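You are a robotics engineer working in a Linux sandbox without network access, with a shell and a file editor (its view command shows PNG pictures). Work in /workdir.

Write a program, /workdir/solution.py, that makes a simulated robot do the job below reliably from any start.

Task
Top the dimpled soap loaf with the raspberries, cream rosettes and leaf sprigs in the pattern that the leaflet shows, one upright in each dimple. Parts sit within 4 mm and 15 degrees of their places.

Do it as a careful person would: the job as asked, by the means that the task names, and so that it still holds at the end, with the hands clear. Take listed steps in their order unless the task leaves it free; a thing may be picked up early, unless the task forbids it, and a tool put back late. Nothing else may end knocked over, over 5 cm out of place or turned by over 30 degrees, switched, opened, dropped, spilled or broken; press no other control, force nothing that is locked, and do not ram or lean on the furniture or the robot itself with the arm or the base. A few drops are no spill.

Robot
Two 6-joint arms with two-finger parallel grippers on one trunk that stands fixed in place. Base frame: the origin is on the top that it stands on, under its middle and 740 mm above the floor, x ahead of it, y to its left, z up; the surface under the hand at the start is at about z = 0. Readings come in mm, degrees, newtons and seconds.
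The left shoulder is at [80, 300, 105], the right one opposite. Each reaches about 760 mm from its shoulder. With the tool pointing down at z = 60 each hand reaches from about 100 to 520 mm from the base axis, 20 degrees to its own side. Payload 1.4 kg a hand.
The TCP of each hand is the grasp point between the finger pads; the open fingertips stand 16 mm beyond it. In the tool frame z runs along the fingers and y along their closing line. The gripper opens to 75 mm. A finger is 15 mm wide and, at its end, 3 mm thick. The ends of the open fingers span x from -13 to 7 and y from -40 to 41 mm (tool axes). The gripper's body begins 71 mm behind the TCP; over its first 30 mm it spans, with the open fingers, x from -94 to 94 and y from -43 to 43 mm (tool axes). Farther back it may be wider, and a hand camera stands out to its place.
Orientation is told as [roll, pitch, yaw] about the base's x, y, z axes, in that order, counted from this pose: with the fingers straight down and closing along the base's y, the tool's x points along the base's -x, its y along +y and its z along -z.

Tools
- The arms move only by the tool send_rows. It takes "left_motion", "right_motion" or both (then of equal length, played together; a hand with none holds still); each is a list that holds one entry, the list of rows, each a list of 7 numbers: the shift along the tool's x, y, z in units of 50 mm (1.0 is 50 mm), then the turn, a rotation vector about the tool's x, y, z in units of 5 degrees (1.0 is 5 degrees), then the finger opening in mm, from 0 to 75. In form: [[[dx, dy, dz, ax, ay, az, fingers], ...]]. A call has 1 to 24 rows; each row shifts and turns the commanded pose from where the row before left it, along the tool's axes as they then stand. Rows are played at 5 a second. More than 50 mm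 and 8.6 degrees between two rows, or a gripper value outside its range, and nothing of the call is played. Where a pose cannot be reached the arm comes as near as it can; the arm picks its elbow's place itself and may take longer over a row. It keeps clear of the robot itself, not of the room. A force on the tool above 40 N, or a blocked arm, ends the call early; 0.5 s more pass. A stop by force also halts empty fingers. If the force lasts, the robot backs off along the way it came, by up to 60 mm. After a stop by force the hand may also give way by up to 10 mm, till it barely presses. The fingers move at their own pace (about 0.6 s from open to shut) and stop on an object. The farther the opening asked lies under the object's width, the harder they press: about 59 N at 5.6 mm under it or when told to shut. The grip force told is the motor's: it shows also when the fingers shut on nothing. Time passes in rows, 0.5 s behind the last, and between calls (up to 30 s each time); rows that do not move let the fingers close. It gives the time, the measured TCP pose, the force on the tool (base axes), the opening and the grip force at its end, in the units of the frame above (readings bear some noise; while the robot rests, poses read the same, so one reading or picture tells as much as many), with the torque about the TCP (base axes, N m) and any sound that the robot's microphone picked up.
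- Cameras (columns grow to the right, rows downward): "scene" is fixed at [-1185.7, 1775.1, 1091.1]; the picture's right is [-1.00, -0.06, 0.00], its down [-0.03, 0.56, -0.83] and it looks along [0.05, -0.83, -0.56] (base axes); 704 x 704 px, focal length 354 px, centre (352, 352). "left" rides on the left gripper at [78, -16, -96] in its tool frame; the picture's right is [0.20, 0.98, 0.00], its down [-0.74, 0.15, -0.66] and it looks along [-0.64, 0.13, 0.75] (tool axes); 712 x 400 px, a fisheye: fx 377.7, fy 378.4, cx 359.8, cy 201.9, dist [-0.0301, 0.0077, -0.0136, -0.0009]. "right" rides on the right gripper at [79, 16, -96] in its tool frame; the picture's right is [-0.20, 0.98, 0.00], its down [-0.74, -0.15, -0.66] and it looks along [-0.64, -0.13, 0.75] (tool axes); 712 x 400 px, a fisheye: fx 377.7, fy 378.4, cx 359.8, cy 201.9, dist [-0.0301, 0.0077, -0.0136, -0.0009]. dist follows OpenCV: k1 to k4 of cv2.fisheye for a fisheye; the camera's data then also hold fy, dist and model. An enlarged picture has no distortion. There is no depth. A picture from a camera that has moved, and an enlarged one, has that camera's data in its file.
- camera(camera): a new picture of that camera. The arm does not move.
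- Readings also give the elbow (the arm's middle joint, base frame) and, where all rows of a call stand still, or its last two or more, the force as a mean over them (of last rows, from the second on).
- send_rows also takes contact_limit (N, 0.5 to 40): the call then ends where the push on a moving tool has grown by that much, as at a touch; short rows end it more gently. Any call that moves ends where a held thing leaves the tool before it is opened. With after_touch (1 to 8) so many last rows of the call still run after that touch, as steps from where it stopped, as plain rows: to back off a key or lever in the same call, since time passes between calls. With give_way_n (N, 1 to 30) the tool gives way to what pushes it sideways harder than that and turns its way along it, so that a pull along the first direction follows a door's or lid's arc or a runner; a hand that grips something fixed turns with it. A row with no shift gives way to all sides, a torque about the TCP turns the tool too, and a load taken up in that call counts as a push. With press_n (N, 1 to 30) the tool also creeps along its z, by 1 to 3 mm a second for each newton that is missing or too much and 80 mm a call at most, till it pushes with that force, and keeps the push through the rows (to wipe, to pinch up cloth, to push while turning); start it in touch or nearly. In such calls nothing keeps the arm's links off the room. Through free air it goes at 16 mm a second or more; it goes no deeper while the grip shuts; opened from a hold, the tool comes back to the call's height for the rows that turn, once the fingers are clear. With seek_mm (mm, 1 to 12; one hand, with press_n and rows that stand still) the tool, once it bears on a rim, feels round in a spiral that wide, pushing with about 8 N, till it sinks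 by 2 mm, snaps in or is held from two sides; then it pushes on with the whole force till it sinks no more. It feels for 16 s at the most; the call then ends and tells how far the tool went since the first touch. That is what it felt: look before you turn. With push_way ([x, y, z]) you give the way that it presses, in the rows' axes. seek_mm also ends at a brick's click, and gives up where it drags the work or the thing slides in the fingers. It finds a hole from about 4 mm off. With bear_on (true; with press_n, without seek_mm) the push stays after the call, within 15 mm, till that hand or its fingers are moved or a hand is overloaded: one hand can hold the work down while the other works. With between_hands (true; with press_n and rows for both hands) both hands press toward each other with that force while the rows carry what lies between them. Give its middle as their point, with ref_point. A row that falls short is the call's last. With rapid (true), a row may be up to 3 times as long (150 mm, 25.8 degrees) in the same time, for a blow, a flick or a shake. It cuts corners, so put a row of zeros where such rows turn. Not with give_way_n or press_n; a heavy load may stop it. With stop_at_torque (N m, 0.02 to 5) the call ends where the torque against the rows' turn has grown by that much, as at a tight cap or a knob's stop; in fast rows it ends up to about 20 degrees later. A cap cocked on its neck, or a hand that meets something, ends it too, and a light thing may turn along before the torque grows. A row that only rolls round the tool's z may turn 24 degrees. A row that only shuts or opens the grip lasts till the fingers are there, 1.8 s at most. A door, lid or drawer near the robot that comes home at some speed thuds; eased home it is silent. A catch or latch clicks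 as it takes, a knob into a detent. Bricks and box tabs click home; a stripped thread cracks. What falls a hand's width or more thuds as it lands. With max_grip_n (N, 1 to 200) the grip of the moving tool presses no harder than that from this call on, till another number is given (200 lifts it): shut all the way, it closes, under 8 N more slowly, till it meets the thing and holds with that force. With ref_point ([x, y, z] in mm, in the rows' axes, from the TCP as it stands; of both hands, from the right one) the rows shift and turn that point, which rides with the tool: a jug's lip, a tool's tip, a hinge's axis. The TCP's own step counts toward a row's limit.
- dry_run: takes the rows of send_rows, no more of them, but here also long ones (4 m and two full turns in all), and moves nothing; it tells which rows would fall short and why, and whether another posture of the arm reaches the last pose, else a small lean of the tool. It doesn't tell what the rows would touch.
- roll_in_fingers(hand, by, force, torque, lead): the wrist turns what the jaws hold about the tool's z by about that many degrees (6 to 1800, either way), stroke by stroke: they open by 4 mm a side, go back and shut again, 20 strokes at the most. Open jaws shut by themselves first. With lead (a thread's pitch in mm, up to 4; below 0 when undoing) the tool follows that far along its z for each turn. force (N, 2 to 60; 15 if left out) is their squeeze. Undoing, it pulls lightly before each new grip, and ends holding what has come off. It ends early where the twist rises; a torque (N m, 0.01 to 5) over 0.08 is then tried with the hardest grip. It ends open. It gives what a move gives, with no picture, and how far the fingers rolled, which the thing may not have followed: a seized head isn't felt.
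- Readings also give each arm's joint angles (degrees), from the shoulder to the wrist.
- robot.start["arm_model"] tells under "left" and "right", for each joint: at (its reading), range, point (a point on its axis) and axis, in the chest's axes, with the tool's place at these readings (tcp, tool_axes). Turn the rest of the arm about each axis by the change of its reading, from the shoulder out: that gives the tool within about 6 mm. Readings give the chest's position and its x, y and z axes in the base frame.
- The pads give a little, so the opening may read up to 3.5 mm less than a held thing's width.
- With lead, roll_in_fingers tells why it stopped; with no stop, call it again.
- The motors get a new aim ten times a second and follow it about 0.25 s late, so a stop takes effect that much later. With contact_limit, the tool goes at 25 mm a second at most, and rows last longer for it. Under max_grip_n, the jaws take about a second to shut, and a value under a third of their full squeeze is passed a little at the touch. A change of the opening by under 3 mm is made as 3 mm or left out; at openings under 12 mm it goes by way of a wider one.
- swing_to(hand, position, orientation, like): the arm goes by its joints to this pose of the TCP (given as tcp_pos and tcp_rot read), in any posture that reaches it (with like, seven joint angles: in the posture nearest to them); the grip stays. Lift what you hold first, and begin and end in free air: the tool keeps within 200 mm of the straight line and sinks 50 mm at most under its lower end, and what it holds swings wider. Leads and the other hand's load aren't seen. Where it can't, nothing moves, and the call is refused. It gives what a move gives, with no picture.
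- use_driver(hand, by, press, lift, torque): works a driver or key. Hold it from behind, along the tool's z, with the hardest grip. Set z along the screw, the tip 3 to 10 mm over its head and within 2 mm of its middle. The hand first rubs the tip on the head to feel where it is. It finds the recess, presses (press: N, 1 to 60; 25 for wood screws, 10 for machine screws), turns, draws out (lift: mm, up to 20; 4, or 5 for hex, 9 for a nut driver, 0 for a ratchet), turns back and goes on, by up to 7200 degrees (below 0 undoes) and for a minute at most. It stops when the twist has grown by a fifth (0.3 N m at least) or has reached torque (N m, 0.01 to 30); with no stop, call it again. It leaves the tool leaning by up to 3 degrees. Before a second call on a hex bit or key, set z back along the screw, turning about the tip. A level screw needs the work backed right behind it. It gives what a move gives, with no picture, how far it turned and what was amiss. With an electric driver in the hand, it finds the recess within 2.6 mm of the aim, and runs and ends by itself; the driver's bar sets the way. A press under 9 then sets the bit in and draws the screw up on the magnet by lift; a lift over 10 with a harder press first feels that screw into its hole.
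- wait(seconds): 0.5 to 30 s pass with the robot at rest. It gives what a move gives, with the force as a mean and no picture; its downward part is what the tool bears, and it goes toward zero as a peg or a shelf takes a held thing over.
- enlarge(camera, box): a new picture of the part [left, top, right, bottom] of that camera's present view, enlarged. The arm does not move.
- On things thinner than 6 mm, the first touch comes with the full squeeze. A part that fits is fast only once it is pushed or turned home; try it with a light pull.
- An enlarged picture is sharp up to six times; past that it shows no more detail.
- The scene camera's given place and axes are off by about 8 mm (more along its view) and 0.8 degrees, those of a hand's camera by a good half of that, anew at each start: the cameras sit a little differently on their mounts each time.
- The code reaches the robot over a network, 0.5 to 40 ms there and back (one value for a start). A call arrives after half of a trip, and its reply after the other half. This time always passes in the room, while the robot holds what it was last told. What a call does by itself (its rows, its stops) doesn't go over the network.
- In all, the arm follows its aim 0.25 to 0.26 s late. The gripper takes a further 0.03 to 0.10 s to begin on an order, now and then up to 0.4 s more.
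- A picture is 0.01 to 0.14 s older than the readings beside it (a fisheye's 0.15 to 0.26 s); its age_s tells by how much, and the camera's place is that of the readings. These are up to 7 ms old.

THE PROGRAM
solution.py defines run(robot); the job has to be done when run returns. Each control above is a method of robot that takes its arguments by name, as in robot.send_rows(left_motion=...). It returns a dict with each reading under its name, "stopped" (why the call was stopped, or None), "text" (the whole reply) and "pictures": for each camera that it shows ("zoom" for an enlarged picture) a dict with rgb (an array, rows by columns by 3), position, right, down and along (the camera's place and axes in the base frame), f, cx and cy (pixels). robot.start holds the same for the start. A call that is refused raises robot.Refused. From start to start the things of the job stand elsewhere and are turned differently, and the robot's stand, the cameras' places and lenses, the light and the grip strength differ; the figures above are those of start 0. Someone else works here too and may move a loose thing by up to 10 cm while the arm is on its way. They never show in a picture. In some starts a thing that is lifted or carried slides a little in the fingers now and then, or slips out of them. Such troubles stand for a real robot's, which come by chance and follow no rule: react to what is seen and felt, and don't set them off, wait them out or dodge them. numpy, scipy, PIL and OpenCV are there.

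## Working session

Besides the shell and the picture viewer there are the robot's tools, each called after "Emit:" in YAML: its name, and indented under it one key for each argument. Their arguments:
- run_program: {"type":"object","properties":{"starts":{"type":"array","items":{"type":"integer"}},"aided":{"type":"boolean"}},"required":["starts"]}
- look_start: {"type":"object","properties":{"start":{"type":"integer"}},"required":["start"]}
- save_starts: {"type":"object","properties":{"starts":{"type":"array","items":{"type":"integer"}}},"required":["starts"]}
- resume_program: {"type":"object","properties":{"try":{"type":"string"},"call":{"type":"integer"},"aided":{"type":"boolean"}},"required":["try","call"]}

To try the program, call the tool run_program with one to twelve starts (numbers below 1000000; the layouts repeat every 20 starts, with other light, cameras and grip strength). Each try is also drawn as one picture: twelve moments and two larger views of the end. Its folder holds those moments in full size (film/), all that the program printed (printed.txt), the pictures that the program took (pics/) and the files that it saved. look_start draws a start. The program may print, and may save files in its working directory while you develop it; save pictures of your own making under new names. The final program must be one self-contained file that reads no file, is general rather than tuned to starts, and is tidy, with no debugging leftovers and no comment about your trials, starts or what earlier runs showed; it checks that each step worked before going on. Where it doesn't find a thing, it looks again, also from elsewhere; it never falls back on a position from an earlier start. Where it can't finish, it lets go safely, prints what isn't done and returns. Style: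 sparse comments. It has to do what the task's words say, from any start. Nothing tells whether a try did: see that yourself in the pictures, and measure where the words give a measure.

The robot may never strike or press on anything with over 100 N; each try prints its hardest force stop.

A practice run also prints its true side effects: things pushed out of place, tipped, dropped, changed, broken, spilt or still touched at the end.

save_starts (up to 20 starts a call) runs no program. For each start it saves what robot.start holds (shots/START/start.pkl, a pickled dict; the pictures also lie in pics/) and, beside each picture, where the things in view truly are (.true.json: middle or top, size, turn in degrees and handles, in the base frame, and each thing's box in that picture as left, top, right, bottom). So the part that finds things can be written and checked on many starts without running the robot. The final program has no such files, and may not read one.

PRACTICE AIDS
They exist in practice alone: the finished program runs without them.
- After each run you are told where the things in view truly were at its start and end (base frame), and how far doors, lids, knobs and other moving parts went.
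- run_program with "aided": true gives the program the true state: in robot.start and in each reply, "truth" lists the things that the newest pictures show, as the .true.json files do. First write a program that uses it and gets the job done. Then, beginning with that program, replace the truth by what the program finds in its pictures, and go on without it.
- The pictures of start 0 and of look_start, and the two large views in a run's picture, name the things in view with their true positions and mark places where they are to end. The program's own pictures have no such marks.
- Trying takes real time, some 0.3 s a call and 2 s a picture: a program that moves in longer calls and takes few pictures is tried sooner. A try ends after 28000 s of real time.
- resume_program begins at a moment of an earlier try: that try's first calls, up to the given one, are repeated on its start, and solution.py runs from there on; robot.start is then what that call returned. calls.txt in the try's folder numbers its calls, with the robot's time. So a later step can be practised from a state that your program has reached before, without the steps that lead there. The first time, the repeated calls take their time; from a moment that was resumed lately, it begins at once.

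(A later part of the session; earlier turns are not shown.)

```bash
cd /workdir/dev; cat p3_track.py p4_calib.py
```

```text
# Weights on log red, green and blue.
RED, YELLOW, PINK = np.float32([[1, -1, 0], [0, 1, -1], [1, -1.35, 0.35]])
LIGHT = np.float32([1, 1, 1]) / 3


class Picture:
    def __init__(self, camera, rgb, opening, hand_pose):
        self.camera, self.opening = camera, opening
        self.tone = np.log(cv2.GaussianBlur(np.float32(rgb), (0, 0), 0.7) + 6) - camera.cast
        self.blind = camera.blind(opening)
        self.put(hand_pose)

    def put(self, hand_pose):
        self.hand, self.eye = hand_pose, hand_pose @ self.camera.mount
        self.view = inv(self.eye)

    def project(self, X):
        return self.camera.project(apply(self.view, X))

    def hit(self, uv, z):
        """Where the pixels' rays meet the height z."""
        rays = self.camera.rays(uv) @ self.eye[:3, :3].T
        return self.eye[:3, 3] + rays * (self.eye[2, 3] - z) / np.maximum(-rays[..., 2:], 1e-3)

    def free(self, bodies=()):
        """Each pixel's distance from what the hand and these convex bodies hide."""
        mask = self.blind.copy()
        for X in bodies:
            self.camera.paint(mask, apply(self.view, X))
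        return cv2.distanceTransform(1 - mask, cv2.DIST_L2, 3)


# ---------------------------------------------------------------- fitting outlines to pictures

Outline = namedtuple("Outline", "points along inward mix blur group")


class Fit(namedtuple("Fit", "T information group found")):
    def share(self, which=Ellipsis, least=25):
        """How much of the visible outline was met, counting it as no fewer than so many points."""
        return self.found[which].sum() / max(least, len(self.found[which]))


def find_edges(picture, free, T, outline, window):
    """Looks across each visible outline point for the step of its colour mix."""
    uv = picture.project(apply(T, outline.points))
    along = unit(picture.project(apply(T, outline.points + outline.along)) - uv)
    normal = along[:, ::-1] * (1, -1)
    scale = ((picture.project(apply(T, outline.points + outline.inward)) - uv) * normal).sum(1)
    normal, scale = normal * np.sign(scale)[:, None], np.abs(scale)
    seen = np.flatnonzero((sample(free, uv) > 4) & (scale > 0.35) & (scale < 30))
    if len(seen) == 0:
        return seen, uv[seen], normal[seen], scale[seen], scale[seen]
    uv, along, normal = uv[seen], along[seen], normal[seen]
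    reach = np.clip(window * scale[seen], 1.5, 45)[:, None]
    step = 0.5 * max(1, window / 3)
    offsets = step * np.arange(-int(reach.max() / step) - 8, int(reach.max() / step) + 9)
    lines = uv[:, None] + offsets[:, None] * normal[:, None]
    tones = sum(sample(picture.tone, lines + k * along[:, None]) for k in (-1.5, 0, 1.5)) / 3
    slope = ndimage.gaussian_filter1d((tones @ outline.mix[seen, :, None])[..., 0], 2, order=1) * 5
    peak = (slope >= np.roll(slope, 1, 1)) & (slope >= np.roll(slope, -1, 1))
    merit = slope * np.exp(-0.5 * (offsets / reach) ** 2) * (peak & (np.abs(offsets) <= reach) & (sample(free, lines) > 3))
    rows, best = np.arange(len(seen)), np.clip(merit.argmax(1), 1, len(offsets) - 2)
    a, b, c = (slope[rows, best + k] for k in (-1, 0, 1))
    at = offsets[best] + step * np.clip(0.5 * (a - c) / (a - 2 * b + c - 1e-9), -1, 1)
    at -= outline.blur[seen]
    weight = np.clip(b, 0, 1) * (merit[rows, best] > 0.15)
    return seen, uv + at[:, None] * normal, normal, weight, reach[:, 0]


def fit_outline(views, start, pivot, spread, windows):
    """Moves a model from its starting pose till its outline lies on the edges in the pictures.

    views: (picture, free, outline_for(pose, window)); spread: the expected error about the pivot's axes.
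    """
    x, prior = np.zeros(6), np.diag(1 / np.square(spread))
    rest = inv(pivot) @ start

    def misses(x):
        T = pivot @ twist(x) @ rest
        return np.concatenate([((p.project(apply(T, X)) - uv) * n).sum(1) for p, X, uv, n in edges])

    for window in windows:
        T, edges, extras = pivot @ twist(x) @ rest, [], []
        for picture, free, outline_for in views:
            outline = outline_for(T, window)
            seen, uv, normal, weight, reach = find_edges(picture, free, T, outline, window)
            edges.append((picture, outline.points[seen], uv, normal))
            extras.append((weight, np.maximum(reach / 3, 0.8), outline.group[seen]))
        weight, tolerance, group = map(np.concatenate, zip(*extras))
        for _ in range(3):
            r = misses(x)
            J = np.transpose([(misses(x + d) - r) / 1e-4 for d in np.eye(6) * 1e-4])
            WJ = J.T * weight / (1 + (r / tolerance) ** 2) ** 2 / tolerance ** 2 / 2
            x = x - np.linalg.solve(WJ @ J + prior, WJ @ r + prior @ x)
    found = (np.abs(misses(x)) < 1.8 * tolerance) & (weight > 0.25)
    return Fit(pivot @ twist(x) @ rest, WJ @ J, group, found)


def silhouette(V, eye, spacing):
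    """Points, tangents and inward ways along the outline of the convex body with corners V."""
    ahead = unit(V.mean(0) - eye)
    across = unit(np.cross(ahead, (0.3, 0.9, 0.1)))
    xy = (V - eye) @ np.c_[across, np.cross(ahead, across)] / ((V - eye) @ ahead)[:, None]
    ring = V[cv2.convexHull(np.float32(xy * 100), returnPoints=False)[:, 0]]
    ring = np.r_[ring, ring[:1]]
    run = np.r_[0, np.cumsum(norm(np.diff(ring, axis=0)))]
    at = np.arange(spacing / 2, run[-1], spacing)
    points = np.transpose([np.interp(at, run, column) for column in ring.T])
    along = unit(np.diff(ring, axis=0))[np.searchsorted(run, at) - 1]
    return points, along, unit(np.cross(points - eye, along))


def finger_outline(picture, T, window):
    pieces, eye = [], (inv(T) @ picture.eye)[:3, 3]
    for V in finger_corners(picture.opening):
        for k, spacing in enumerate((1.2, 4)):
            points, along, inward = silhouette(V[k:k + 2].reshape(-1, 3), eye, spacing)
            keep = (np.abs(along[:, 2]) > 0.1) | (points[:, 2] > -1)
            pieces.append((points[keep], along[keep], inward[keep]))
    points, along, inward = map(np.concatenate, zip(*pieces))
    return Outline(points, along, inward, np.tile(-3 * LIGHT, (len(points), 1)), np.full(len(points), 0.7), np.zeros(len(points), int))


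def fit_fingers(pictures):
    """Where the fingers truly stand in the frame that the camera's given place refers to."""
    views = []
    for picture in pictures:
        picture.put(np.eye(4))
        free = np.pad(np.full(np.subtract(picture.camera.shape, 12), 9, np.float32), 6)
        views.append((picture, free, partial(finger_outline, picture)))
    spread = np.r_[5, 4, 7, [0.2 * DEG] * 3]
    return fit_outline(views, np.eye(4), pictures[0].eye, spread, (11, 8, 6, 4, 2.5, 1.5, 1, 0.7))


# ---------------------------------------------------------------- the loaf and the trays

SOAP_Z, RIM_Z, DIMPLE_RADIUS, DIMPLE_DEPTH = 78.0, 84.0, 13.1, 5.0
INNER, OUTER = np.array([157.2, 45.1]), np.array([166.0, 54.4])
DIMPLES = np.array([(42 * (i - (n - 1) / 2), y, SOAP_Z) for y, n in ((27, 6), (0, 7), (-27, 6)) for i in range(n)])
STARS = grid((-145, 145), (-33, 33), [SOAP_Z])
TRAY_Z, TRAY_RIM_Z = 4.0, 10.0
ENDS, SIDES, HOLLOWS = 0, 1, 2


def rectangle(half, eye, heights, mix, blurs, sense=1):
    """Outline points round a rectangle; heights and blurs are those of its far and its near edges."""
    for axis, sign in product((0, 1), (-1, 1)):
        near, way, along = int(sign * eye[axis] > half[axis]), sign * np.eye(3)[axis], np.eye(3)[1 - axis]
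        for t in np.linspace(7 - half[1 - axis], half[1 - axis] - 7, int(half[1 - axis] / 2.6)):
            yield way * half[axis] + t * along + heights[near] * UP, along, -sense * way, mix, blurs[near], axis


def guess_rectangles(picture, free, likeness, half, z):
    """Likely stands of a rectangle at height z whose pixels have a likeness of 1, amid others of -1."""
    cell = 4
    xs, ys = np.arange(-100, 760, cell), np.arange(-600, 600, cell)
    uv = picture.project(grid(xs, ys, [z])).reshape(len(xs), len(ys), 2)
    plan = np.float32(np.clip(sample(likeness, uv), -1, 1) * (sample(free, uv) > 3))
    offsets = np.arange(-50, 51) * cell
    best, best_yaw = np.full(plan.shape, -1.0), np.zeros(plan.shape)
    for yaw in np.arange(0, 180, 3) * DEG:
        out = (np.abs(apply(turn(2, -yaw), grid(offsets, offsets, [0]))[:, :2]) - half).max(1)
        kernel = np.float32(out < -3) - 0.7 * ((out > 3) & (out < 24))
        score = cv2.filter2D(plan, -1, kernel.reshape(101, 101) / np.sum(out < -3), borderType=cv2.BORDER_CONSTANT)
        best_yaw[score > best] = yaw
        best = np.maximum(best, score)
    peaks = np.argwhere((best == ndimage.maximum_filter(best, 31)) & (best > 0.35))
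    return [flat((xs[i], ys[j], best_yaw[i, j])) for i, j in sorted(peaks, key=lambda p: -best[tuple(p)])[:3]]


class Landmark:
    """A thing of known outline that stands on the table; T is its pose, once it has been found."""

    T, stand, lost = None, None, True

    def fit(self, picture, free, guess, known):
        """The outline fitted near a guess that is rough or known, or None if the thing isn't there."""
        windows = (6, 4, 3, 2.5, 2) if known else (14, 10, 8, 6, 4, 3, 2.5, 2)
        spread = np.repeat((3, 0.012) if known else (20, 0.06), 3)
        fit = fit_outline([(picture, free, partial(self.outline, picture))], guess, picture.hand, spread, windows)
        level = fit.T[2, 2] > np.cos(10 * DEG) and abs(fit.T[2, 3]) < 45
        return fit if level and self.matches(fit, known) else None

    def body(self):
        return apply(self.T, grid(*np.outer(self.half + 1, (-1, 1)), (0, self.top)))

    def under(self, X):
        return self.T is not None and np.all(np.abs(apply(inv(self.T), X)[:2]) < self.half)

    def nearest_turn(self, guess):
        """Of the poses that look like the guess, the one that is turned least from the last known."""
        if self.T is None:
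            return guess
        step = np.pi / 2 if self.half[0] == self.half[1] else np.pi
        return guess @ turn(2, step * np.round((stand_of(self.T) - stand_of(guess))[2] / step))


class Loaf(Landmark):
    half, top = OUTER, RIM_Z

    def outline(self, picture, T, window):
        eye = (inv(T) @ picture.eye)[:3, 3]
        pieces = [*rectangle(INNER, eye, (SOAP_Z + 1.1, RIM_Z), 3 * (YELLOW - PINK), (1.2, 1.2), -1),
                  *rectangle(OUTER, eye, (RIM_Z, 0), 3 * YELLOW, (1.0, 1.2))]
        if window < 7:
            mix = 12 * PINK if window > 2.5 else 6 * PINK - (0, 6, 0)
            for (i, centre), way in product(enumerate(DIMPLES), circle(24)):
                pieces.append((centre + DIMPLE_RADIUS * way, way[[1, 0, 2]] * (1, -1, 1), -way, mix, 0.6, HOLLOWS + i))
        return Outline(*map(np.array, zip(*pieces)))

    def matches(self, fit, known):
        hollows = fit.group >= HOLLOWS
        if known:
            return fit.share(~hollows, 50) > 0.6 and (hollows.sum() < 40 or fit.share(hollows) > 0.45)
        framed = fit.share(fit.group == ENDS, 22) > 0.55 and fit.share(fit.group == SIDES) > 0.65
        return framed and (fit.share(hollows, 60) > 0.55 or fit.share(~hollows, 200) > 0.85)

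    def guesses(self, picture, free):
        pink = picture.tone @ PINK
        return guess_rectangles(picture, free, np.minimum(pink - 0.15, 0.75 - pink) * 15, INNER, SOAP_Z)


class Tray(Landmark):
    top = TRAY_RIM_Z

    def __init__(self, half, colour):
        self.half, self.colour = np.array(half, float), np.float32(colour)

    def outline(self, picture, T, window):
        pieces = rectangle(self.half, (inv(T) @ picture.eye)[:3, 3], (TRAY_RIM_Z - 0.15, 4.3), -5 * YELLOW, (0.25, 0.25))
        return Outline(*map(np.array, zip(*pieces)))

    def matches(self, fit, known):
        least = (12, 45) if known else (45, 100)
        return min(fit.share(fit.group == ENDS, least[0]), fit.share(fit.group == SIDES, least[0]), fit.share(least=least[1])) > 0.7

    def guesses(self, picture, free):
        unlike = norm(picture.tone @ np.c_[RED, YELLOW] - self.colour)
        return guess_rectangles(picture, free, (0.1 - unlike) * 25, self.half, TRAY_RIM_Z)


# ---------------------------------------------------------------- where the hands truly are

# Rows: joint offsets, sag per N m, backlash, and what is left at the fingertips.
USUAL_ERRORS = np.array([[0, 0, 0, 0, 0, 0], [0, 0.08, 0.15, 0.5, 0.5, 0], [-0.15, 0, 0, 0, -0.1, -0.07], [0] * 6]) * DEG
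ERROR_SPREAD = np.array([[1, 1, 1, 2, 1.5, 3.5], [0.01, 0.05, 0.1, 0.3, 0.5, 0.01], [0.08, 0.05, 0.05, 0.05, 0.08, 0.08],
                         [0.3 / DEG] * 3 + [0.5] * 3]) * DEG
SLOP = np.r_[[0.4] * 3, [0.2 * DEG] * 3]

Sighting = namedtuple("Sighting", "hand q torque play stand seen_from weight")


class Calibration:
    """The arms' errors and the landmarks' stands (x, y, yaw) that best explain all sightings."""

    def __init__(self, hands):
        self.hands, self.landmarks = hands, set()
        self.sightings, self.stands, self.misfit = [], np.zeros((0, 3)), 0

    def solve(self, sightings, stands):
        hands = self.hands
        split = len(hands) * USUAL_ERRORS.size
        groups = [[np.array(column) for column in zip(*(s[1:] for s in sightings if s.hand is hand))] for hand in hands]

        def unpack(x):
            return USUAL_ERRORS + x[:split].reshape(-1, 4, 6) * ERROR_SPREAD, x[split:].reshape(-1, 3)

        def misses(x):
            errors, stands = unpack(x)
            out = [x[:split]]
            for hand, e, group in zip(hands, errors, groups):
                if group:
                    q, torque, play, stand, seen_from, weight = group
                    T = hand.chain.fk(q + e[0] + e[1] * torque + e[2] * play) @ twist(e[3])
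                    out.append((weight @ untwist(inv(flat(stands[stand]) @ seen_from) @ T)[..., None]).ravel())
            return np.concatenate(out)

        x = np.r_[np.ravel([(hand.errors - USUAL_ERRORS) / ERROR_SPREAD for hand in hands]), np.ravel(stands)]
        for _ in range(2):
            r = misses(x)
            J = np.transpose([(misses(x + d) - r) / 1e-5 for d in np.eye(len(x)) * 1e-5])
            x = x - np.linalg.solve(J.T @ J + 1e-6 * np.eye(len(x)), J.T @ r)
        return *unpack(x), np.sum(misses(x) ** 2)

    def add(self, hand, picture, landmark, T, information, new=False):
        """Takes in a sighting at the landmark's last stand or at a new one, unless it doesn't agree.

        The hand's pose and the picture's are then set by this sighting.
        """
        stands = np.r_[self.stands, [stand_of(T)]] if new else self.stands
        stand = len(self.stands) if new else landmark.stand
        scatter = 4 * inv(information + np.diag(np.repeat((30.0, 0.1), 3) ** -2)) + np.diag(SLOP ** 2)
        sighting = Sighting(hand, hand.q, hand.chain.gravity(hand.q), hand.play, stand,
                            inv(T) @ picture.hand, np.linalg.cholesky(inv(scatter)).T)
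        errors, stands, misfit = self.solve(self.sightings + [sighting], stands)
        if misfit > self.misfit + 90:
            return False
        self.sightings.append(sighting)
        self.stands, self.misfit, landmark.stand, landmark.lost = stands, misfit, stand, False
        self.landmarks.add(landmark)
        for known in self.landmarks:
            known.T = flat(stands[known.stand])
        for h, e in zip(self.hands, errors):
            h.errors, h.tip = e, twist(e[3])
        gap = untwist(inv(hand.pose) @ landmark.T @ sighting.seen_from)
        doubt = np.diag(np.repeat((2.0, 0.01), 3) ** -2)
        hand.tip = hand.tip @ twist(np.linalg.solve(information + doubt, information @ gap))
        hand.sightings += 1
        picture.put(hand.pose)
        return True


def white_balance(picture):
    """The camera's colour cast, told from the table."""
    red, yellow = picture.tone @ RED, picture.tone @ YELLOW
    table = (np.abs(red - 0.13) < 0.15) & (np.abs(yellow - 0.3) < 0.18) & (picture.tone[..., 1] > 4.3) & (picture.blind == 0)
    if table.sum() < 5000:
        return 0
    return np.float32([np.median(red[table]) - 0.12, 0, 0.26 - np.median(yellow[table])])
```

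```bash
cd /workdir/dev; cat p5_parts.py p6_hand.py
```

```text
# ---------------------------------------------------------------- the toppings

RASPBERRY, ROSETTE, LEAF = range(3)
NAMES = "raspberry", "cream rosette", "leaf sprig"
# Radius against height, and how far a part's outline strays from that at its foot and at its top.
PROFILES = (np.array([[8.8, 0], [9.8, 1.2], [10.4, 7], [9.4, 12], [6.2, 16.2], [2.5, 18.8]]),
            np.array([[6.6, 0], [9.8, 1.7], [10.1, 4.6], [7, 17.5], [2, 20]]),
            np.array([[8.5, 0], [9.6, 2.1], [9.8, 14], [8.8, 22], [7.2, 24.3]]))
RAGGEDNESS = (0.9, 0.7), (0.9, 1.4), (0.55, 1.9)
SHAPES = [np.concatenate([circle(20) * r + z * UP for r, z in profile]) for profile in PROFILES]
HEIGHTS = 20, 21.5, 26


def kind_of(tone):
    red, yellow = tone @ RED, tone @ YELLOW
    if 0.55 < red < 1.15 and yellow < 0.35:
        return RASPBERRY
    if -0.22 < red < 0.15 and yellow - red > 0.29:
        return LEAF
    if -0.1 < red < 0.2 and yellow - red / 2 > 0.08 and yellow - red < 0.29:
        return ROSETTE
    return None


def core_tone(picture, free, T):
    """The colour in the middle of a part, if that is in sight."""
    uv = picture.project(apply(T, grid((-4, 0, 4), (-4, 0, 4), (5, 9, 13))))
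    seen = sample(free, uv) > 1
    return np.median(sample(picture.tone, uv)[seen], 0) if seen.sum() > 8 else None


def kind_at(picture, free, T):
    tone = core_tone(picture, free, T)
    return None if tone is None else kind_of(tone)


STANDING = (4, 4, 0.01, 1e-4, 1e-4, 1e-4)


def fit_part(picture, free, kind, guess, spread=STANDING, windows=(5, 4, 3, 2.5, 2.5)):
    """A part's outline fitted near a guess, or None if no part of that kind is there."""
    tone = core_tone(picture, free, guess)
    if tone is None or kind_of(tone) != kind:
        return None
    basis = np.array([RED, YELLOW, 0.25 * LIGHT])

    def outline_for(T, window):
        points, along, inward = silhouette(SHAPES[kind], (inv(T) @ picture.eye)[:3, 3], 1.2)
        behind = sample(picture.tone, picture.project(apply(T, points - (window + 1) * inward)))
        contrast = (tone - behind) @ basis.T
        mix = 2 * contrast / np.maximum(norm(contrast), 0.2)[:, None] ** 2 @ basis
        stray = np.interp(-inward[:, 2:], (-0.3, 0.3), RAGGEDNESS[kind]) ** (2.5 / window)
        return Outline(points, along, inward * stray, mix, np.zeros(len(points)), np.zeros(len(points), int))

    return fit_outline([(picture, free, outline_for)], guess, guess @ shift(0, 0, 9), np.array(spread), windows)


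def spot_parts(picture, free, floor):
    """Where small things of a part's colour stand out from what they lie on."""
    cell = 1.5
    xs, ys = (np.arange(c - 420, c + 420, cell) for c in picture.eye[:2, 3])
    X = grid(xs, ys, [floor + 10]).reshape(len(xs), len(ys), 3)
    uv = picture.project(X)
    seen = (sample(free, uv) > 1) & (unit(picture.eye[:3, 3] - X)[..., 2] > 0.5)
    plan = sample(picture.tone, uv) @ np.array([RED, YELLOW, 0.3 * LIGHT]).T
    plan = np.uint8(np.clip(plan * 110 + (80, 80, -80), 0, 255))
    odd = np.float32(np.minimum(norm(np.float32(plan) - cv2.medianBlur(plan, 31)) / 22, 1) * seen)
    r = norm(grid(np.arange(-14, 15), np.arange(-14, 15), [0])).reshape(29, 29) * cell
    disc, ring = r < 9, (r > 15) & (r < 21)
    score = cv2.filter2D(odd, -1, disc / disc.sum() - ring / ring.sum())
    for i, j in np.argwhere((score == ndimage.maximum_filter(score, 13)) & (score > 0.4)):
        T = shift(xs[i], ys[j], floor)
        kind = kind_at(picture, free, T)
        if kind is not None:
            yield kind, T


# ---------------------------------------------------------------- the leaflet

CARD_SCALE, CARD_SLOPE = 1.19, 63 * DEG
CARD_FIELD = turn(0, CARD_SLOPE) @ shift(0, 175, 0)
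CARD = np.array([(x, y, z) for x in (-210, 210) for y, z in ((0, 0), (135, 265), (193, 0))], float)


def symbol(tone, field):
    if tone @ RED > 0.6:
        return RASPBERRY
    if tone @ RED < -0.25:
        return LEAF
    if abs(tone @ PINK) < 0.12 and (tone - field)[1] > 0.05:
        return ROSETTE
    return None


def read_leaflet(picture):
    """The card's stand and the kind shown for each dimple; if it is only partly seen, a point on it."""
    free = picture.free()
    pink = cv2.morphologyEx(np.uint8((picture.tone @ PINK > 0.13) & (picture.tone @ YELLOW < 0.3) & (free > 1)), cv2.MORPH_OPEN, np.ones((3, 3)))
    green = (picture.tone @ RED < -0.4) & (picture.tone @ YELLOW > 0.2)
    glimpse = None
    for contour in cv2.findContours(pink, cv2.RETR_EXTERNAL, cv2.CHAIN_APPROX_NONE)[0]:
        inside = cv2.fillConvexPoly(np.zeros_like(pink), cv2.convexHull(contour), 1) > 0
        if inside.sum() < 1500 or green[inside].mean() < 0.015:
            continue
        rays = picture.camera.rays(contour[:, 0])
        facing = pose(Rotation.align_vectors([rays.mean(0)], [UP])[0].as_matrix())
        rays = apply(inv(facing), rays)
        glimpse = apply(picture.eye @ facing, UP * min(500, 378 * np.sqrt(30000 / inside.sum())))
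        hull = cv2.convexHull(np.float32(rays[:, :2] / rays[:, 2:] * 1000))
        corners = cv2.approxPolyDP(hull, 0.02 * cv2.arcLength(hull, True), True)[:, 0] / 1000
        if len(corners) != 4:
            continue
        field = np.array([(-1, 1, 0), (1, 1, 0), (1, -1, 0), (-1, -1, 0)]) * np.r_[INNER, 0] * CARD_SCALE
        for k in range(4):
            ordered = np.roll(np.float64(corners), k, 0)
            _, rotation, place = cv2.solvePnP(field, ordered, np.eye(3), None, flags=cv2.SOLVEPNP_SQPNP)
            T = picture.eye @ facing @ twist(np.r_[place.ravel(), rotation.ravel()])
            if abs(np.arcsin(T[2, 1]) - CARD_SLOPE) > 15 * DEG or abs(T[2, 3] - CARD_FIELD[2, 3]) > 40:
                continue
            spots = picture.project(apply(T, (DIMPLES[:, None] * (1, 1, 0) + 3.5 * circle(8)) * CARD_SCALE))
            tones = np.median(sample(picture.tone, spots), 1)
            pattern = [symbol(tone, np.median(picture.tone[inside], 0)) for tone in tones]
            if None not in pattern and sample(free, spots).min() > 0:
                def misses(x):
                    X = apply(inv(picture.eye @ facing) @ flat(x) @ CARD_FIELD, field)
                    return (X[:, :2] / X[:, 2:] - ordered).ravel()

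                stand = flat(least_squares(misses, stand_of(T @ inv(CARD_FIELD))).x)
                return stand, pattern, T[:3, 3]
    return None, None, glimpse


# ---------------------------------------------------------------- moving a hand

FRICTION = np.array([0.15, 0.25, 0.25, 0.2, 0.22, 0.15]) * DEG
GRIP_N = 4


class Mishap(Exception):
    """A step did not go as planned; the job looks again and goes on."""


def eased(length):
    """Fractions of a way that is so many full rows long, with a soft start and a softer end."""
    n = 2
    while True:
        k = np.arange(n)
        speed = np.minimum(np.minimum((k + 1) / 2.5, ((n - k) / 4) ** 1.7), 1)
        if speed.sum() >= length:
            return np.cumsum(speed) / speed.sum()
        n += 1


class Hand:
    def __init__(self, robot, side):
        self.robot, self.side = robot, side
        self.sign = 1 if side == "left" else -1
        self.chain = Chain(robot.start, side)
        self.errors, self.tip, self.sightings = USUAL_ERRORS, np.eye(4), 0
        self.play, self.bias = np.zeros(6), np.zeros(6)
        self.read(robot.start)
        self.command, self.opening = self.q, min(self.width, 75)
        self.camera = Camera(robot.start["pictures"][side], self.chain.fk(self.q))
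        self.ready, self.held = False, None

    def read(self, reply):
        R = Rotation.from_euler("xyz", reply[self.side + "_tcp_rot"], degrees=True).as_matrix()
        self.q = self.chain.ik(pose(R, reply[self.side + "_tcp_pos"]) @ DOWN @ TIP)
        self.width = reply[self.side + "_grip_width"]

    def offset(self, q, play=0):
        """True joint angles less their readings."""
        return self.errors[0] + self.errors[1] * self.chain.gravity(q) + self.errors[2] * play

    @property
    def angles(self):
        return self.q + self.offset(self.q, self.play)

    @property
    def pose(self):
        return self.chain.fk(self.angles) @ self.tip

    def angles_for(self, T):
        return self.chain.ik(T @ inv(self.tip))

    def slack(self, angles):
        return self.chain.slack(angles - self.offset(self.q))

    def send(self, path, **options):
        """Plays commanded joint angles, a row for each."""
        poses = self.chain.fk(np.r_[[self.command], path]) @ inv(TIP)
        steps = untwist(inv(poses[:-1]) @ poses[1:]) / np.repeat([50, 5 * DEG], 3)
        rows = np.c_[steps, np.full(len(steps), self.opening)].tolist()
        for i in range(0, len(rows), 24):
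            before = self.q
            try:
                reply = self.robot.send_rows(**{self.side + "_motion": [rows[i:i + 24]]}, **options)
            except self.robot.Refused as refusal:
                raise Mishap(f"a move of the {self.side} hand was refused: {refusal}")
            self.read(reply)
            self.play = np.clip(self.play + (self.q - before) / (0.15 * DEG), -1, 1)
            self.command = path[min(i + 24, len(rows)) - 1]
            if reply["stopped"]:
                self.command = self.q
                raise Mishap(f"the {self.side} hand was stopped: {reply['stopped']}")

    def move(self, *goals, pace=40, learn=0.3):
        """Goes to true joint angles by the joints, or to a true pose in a straight line.

        The command leads each joint by its friction and by what it has lately fallen short.
        """
        path, command, angles, play, sure = [], self.command, self.angles, self.play, np.zeros(6)
        for goal in goals:
            there = self.angles_for(goal) if goal.ndim == 2 else goal
            if not self.slack(there) > -3:
                raise Mishap(f"a pose is out of the {self.side} arm's reach")
            step, angles = there - angles, there
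            way = np.sign(step) * (np.abs(step) > 0.06 * DEG)
            play = np.where(way, way, play)
            sure = np.where(np.abs(step) > 0.6 * DEG, way, sure)
            target = there - self.offset(there - self.offset(there), play)
            start, command = command, target + FRICTION * way - self.bias
            fine = np.linspace(start, command, 41)
            if goal.ndim == 2:
                poses = self.chain.fk(fine)
                poses[:, :3, 3] = np.linspace(poses[0, :3, 3], poses[-1, :3, 3], 41)
                fine = np.where(np.isnan(self.chain.ik(poses)), fine, self.chain.ik(poses))
            poses = self.chain.fk(fine) @ inv(TIP)
            steps = untwist(inv(poses[:-1]) @ poses[1:])
            size = np.maximum.reduce([norm(steps[:, :3]), norm(steps[:, 3:]) * 310, np.abs(np.diff(fine, axis=0)).max(1) * 280])
            run = np.r_[0, np.cumsum(size + 1e-9)]
            path += list(np.transpose([np.interp(eased(run[-1] / pace) * run[-1], run, column) for column in fine.T]))
        self.send(np.array(path))
        self.play = np.where(sure, sure, self.play)
        lack = target - self.q
        if norm(self.chain.fk(target)[:3, 3] - self.chain.fk(self.q)[:3, 3]) > 14 or np.abs(lack).max() > 4 * DEG:
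            raise Mishap(f"the {self.side} arm fell short")
        self.bias -= learn * np.clip(lack, -0.5 * DEG, 0.5 * DEG)

    def reach(self, T, across, height=1.5, tries=4):
        """Goes straight to a pose, and again till it is within these distances of it."""
        for _ in range(tries):
            self.move(T, pace=15, learn=0.4)
            miss = (self.pose - T)[:3, 3]
            if norm(miss[:2]) < across and abs(miss[2]) < height:
                return

    def grip(self, opening):
        self.opening = float(opening)
        self.send(np.tile(self.command, (5, 1)), max_grip_n=GRIP_N)

    def look(self):
        rgb = self.robot.camera(camera=self.side)["pictures"][self.side]["rgb"]
        return Picture(self.camera, rgb, self.width, self.pose)

    def balls(self, angles):
        """Spheres round the hand and the arm: centres and radii. The hand's come first."""
        F = self.chain.frames(angles)
        hand = np.array([(x, y, -99, 28) for x in (-74, -42, -10) for y in (-24, 24)]
                        + [(86, -16 * self.sign, -119, 26), (40, -8 * self.sign, -130, 16), (-44, 0, -135, 42)])
        P, T = F[..., :3, 3], F[..., 6, :, :] @ self.tip
        centres = [hand[:, :3] @ np.swapaxes(T[..., :3, :3], -1, -2) + T[..., None, :3, 3],
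                   P[..., 4:5, :] + 45 * F[..., 3:4, :3, 0], P[..., 4:5, :]]
        centres += [P[..., j:j + 1, :] + np.linspace(0, 0.8, 5)[:, None] * (P[..., j - 1:j, :] - P[..., j:j + 1, :]) for j in (3, 2)]
        return np.concatenate(centres + [P[..., 1:2, :]], -2), np.r_[hand[:, 3], 46, 42, [44] * 10, 55]


# ---------------------------------------------------------------- what stands on the table

class Part:
    def __init__(self, kind, T):
        self.kind, self.T = kind, T

    @property
    def middle(self):
        return apply(self.T, 10 * UP)

    @property
    def on_loaf(self):
        return self.T[2, 3] > 60

    def body(self):
        return apply(self.T, (SHAPES[self.kind] - 9 * UP) * 1.12 + 9 * UP)


def box_gap(X, half, top):
    out = np.concatenate([np.abs(X[..., :2]) - half, X[..., 2:] - top], -1)
    return norm(np.maximum(out, 0)) + np.minimum(out.max(-1), 0)


class Scene:
    def __init__(self, hands):
        self.hands = hands
        self.loaf, self.card = Loaf(), Landmark()
        self.trays = [Tray((85, 85), (0.01, 0.03)), Tray((85, 105), (-0.16, -0.08))]
        self.pattern, self.topped, self.loose = None, set(), []

    def seat(self, dimple):
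        return self.loaf.T @ shift(*DIMPLES[dimple] - DIMPLE_DEPTH * UP)

    def parts(self):
        return self.loose + [Part(self.pattern[i], self.seat(i)) for i in self.topped]

    def floor(self, X):
        return TRAY_Z if any(tray.under(X) for tray in self.trays) else 0.0

    def fixed_gap(self, X, sink=0):
        """Distance from the robot's feet and mast, the mould, the leaflet and the wall behind it.

        The table and the soap count as lower by sink.
        """
        gaps = [X[..., 2] - TRAY_Z + sink, norm(X[..., :2]) - 50]
        gaps += [box_gap(X - hand.chain.base, half, top) for hand in self.hands for half, top in (((42, 105), 25), ((45, 45), 80))]
        if self.loaf.lost:
            gaps.append(X[..., 2] - 110)
        else:
            L = apply(inv(self.loaf.T), X)
            cavity = (INNER - np.abs(L[..., :2])).min(-1)
            gaps += [box_gap(L, OUTER, SOAP_Z - sink), np.maximum(box_gap(L, OUTER, RIM_Z), cavity)]
            gaps.append(np.maximum(norm(np.abs(L[..., :2]) - STARS[3, :2]) - 10, L[..., 2] - 88))
        if self.card.lost:
            gaps += [365 - X[..., 0], np.maximum(480 - np.abs(X[..., :2]) @ (0.72, 0.69), 250 - X[..., 2])]
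        else:
            C = apply(inv(self.card.T), X)
            face = C[..., 2] * np.cos(CARD_SLOPE) - C[..., 1] * np.sin(CARD_SLOPE)
            gaps.append(np.maximum(box_gap(C - (0, 95, 0), (215, 100), 265), face) - 10)
            gaps += [190 - C[..., 1], np.maximum(85 - C[..., 1], 260 - C[..., 2])]
        return np.minimum.reduce(gaps)

    def part_gap(self, X, skip=None):
        gap = np.full(X.shape[:-1], 99.0)
        low, high = X.reshape(-1, 3).min(0) - 40, X.reshape(-1, 3).max(0) + 40
        for part in self.parts():
            if np.all((low < part.middle) & (part.middle < high)) and (skip is None or norm(part.middle - skip) > 12):
                d = X - part.middle
                size = 10.5 if part.T[2, 2] > 0.9 else 14
                gap = np.minimum(gap, np.maximum(norm(d[..., :2]) - size, d[..., 2] + 10 - HEIGHTS[part.kind]))
        return gap

    def gap(self, hand, angles, opening=None, skip=None, fine=False):
        """The least room round the arm in each posture."""
        angles = np.nan_to_num(angles)
        centres, radii = hand.balls(angles)
        heights = -np.r_[np.arange(0, 33, 4), 45, 68, 91] if fine else FINGER[:, 0]
        points = finger_corners(hand.opening if opening is None else opening, heights).reshape(-1, 3)
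        if hand.held is not None and not fine:
            points = np.r_[points, apply(hand.held.T, SHAPES[hand.held.kind][::5])]
        T = hand.chain.fk(angles) @ hand.tip
        X = np.concatenate([points @ np.swapaxes(T[..., :3, :3], -1, -2) + T[..., None, :3, 3], centres[..., :-4, :]], -2)
        r = np.r_[np.zeros(len(points)), radii[:-4]]
        gaps = [(np.minimum(self.fixed_gap(X, 4 * fine), self.part_gap(X, skip)) - r).min(-1)]
        other, = (h for h in self.hands if h is not hand)
        mine = np.concatenate([centres, T[..., None, :3, 3] - 30 * T[..., None, :3, 2]], -2), np.r_[radii, 45]
        theirs = np.r_[other.balls(other.angles)[0], apply(other.pose, [-30 * UP])], mine[1]
        own = (centres[..., :9, :], radii[:9]), (centres[..., -5:, :], radii[-5:] - 10)
        for (A, a), (B, b) in [own] if fine else [own, (mine, theirs)]:
            gaps.append((norm(A[..., None, :] - B[..., None, :, :]) - a[:, None] - b).min((-1, -2)))
        return np.minimum.reduce(gaps)

    def robot_bodies(self, hand):
        """Convex bodies round the robot and round what the hand holds, but not round that hand."""
        out = [grid((-45, 45), (-45, 45), (0, 60))] + [h.chain.base + grid((-42, 42), (-105, 105), (0, 25)) for h in self.hands]
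        cube = grid((-0.8, 0.8), (-0.8, 0.8), (-0.8, 0.8))
        for h in self.hands:
            centres, radii = h.balls(h.angles)
            out += [c + r * cube for c, r in list(zip(centres, radii))[-6 if h is hand else 0:]]
        if hand.held is not None:
            out.append(Part(hand.held.kind, hand.pose @ hand.held.T).body())
        return out

    def tall_bodies(self):
        """Convex bodies round the leaflet, the loaf and the parts on it."""
        out = [] if self.card.lost else [apply(self.card.T, CARD)]
        return out if self.loaf.lost else out + [self.loaf.body()] + [part.body() for part in self.parts() if part.on_loaf]
```

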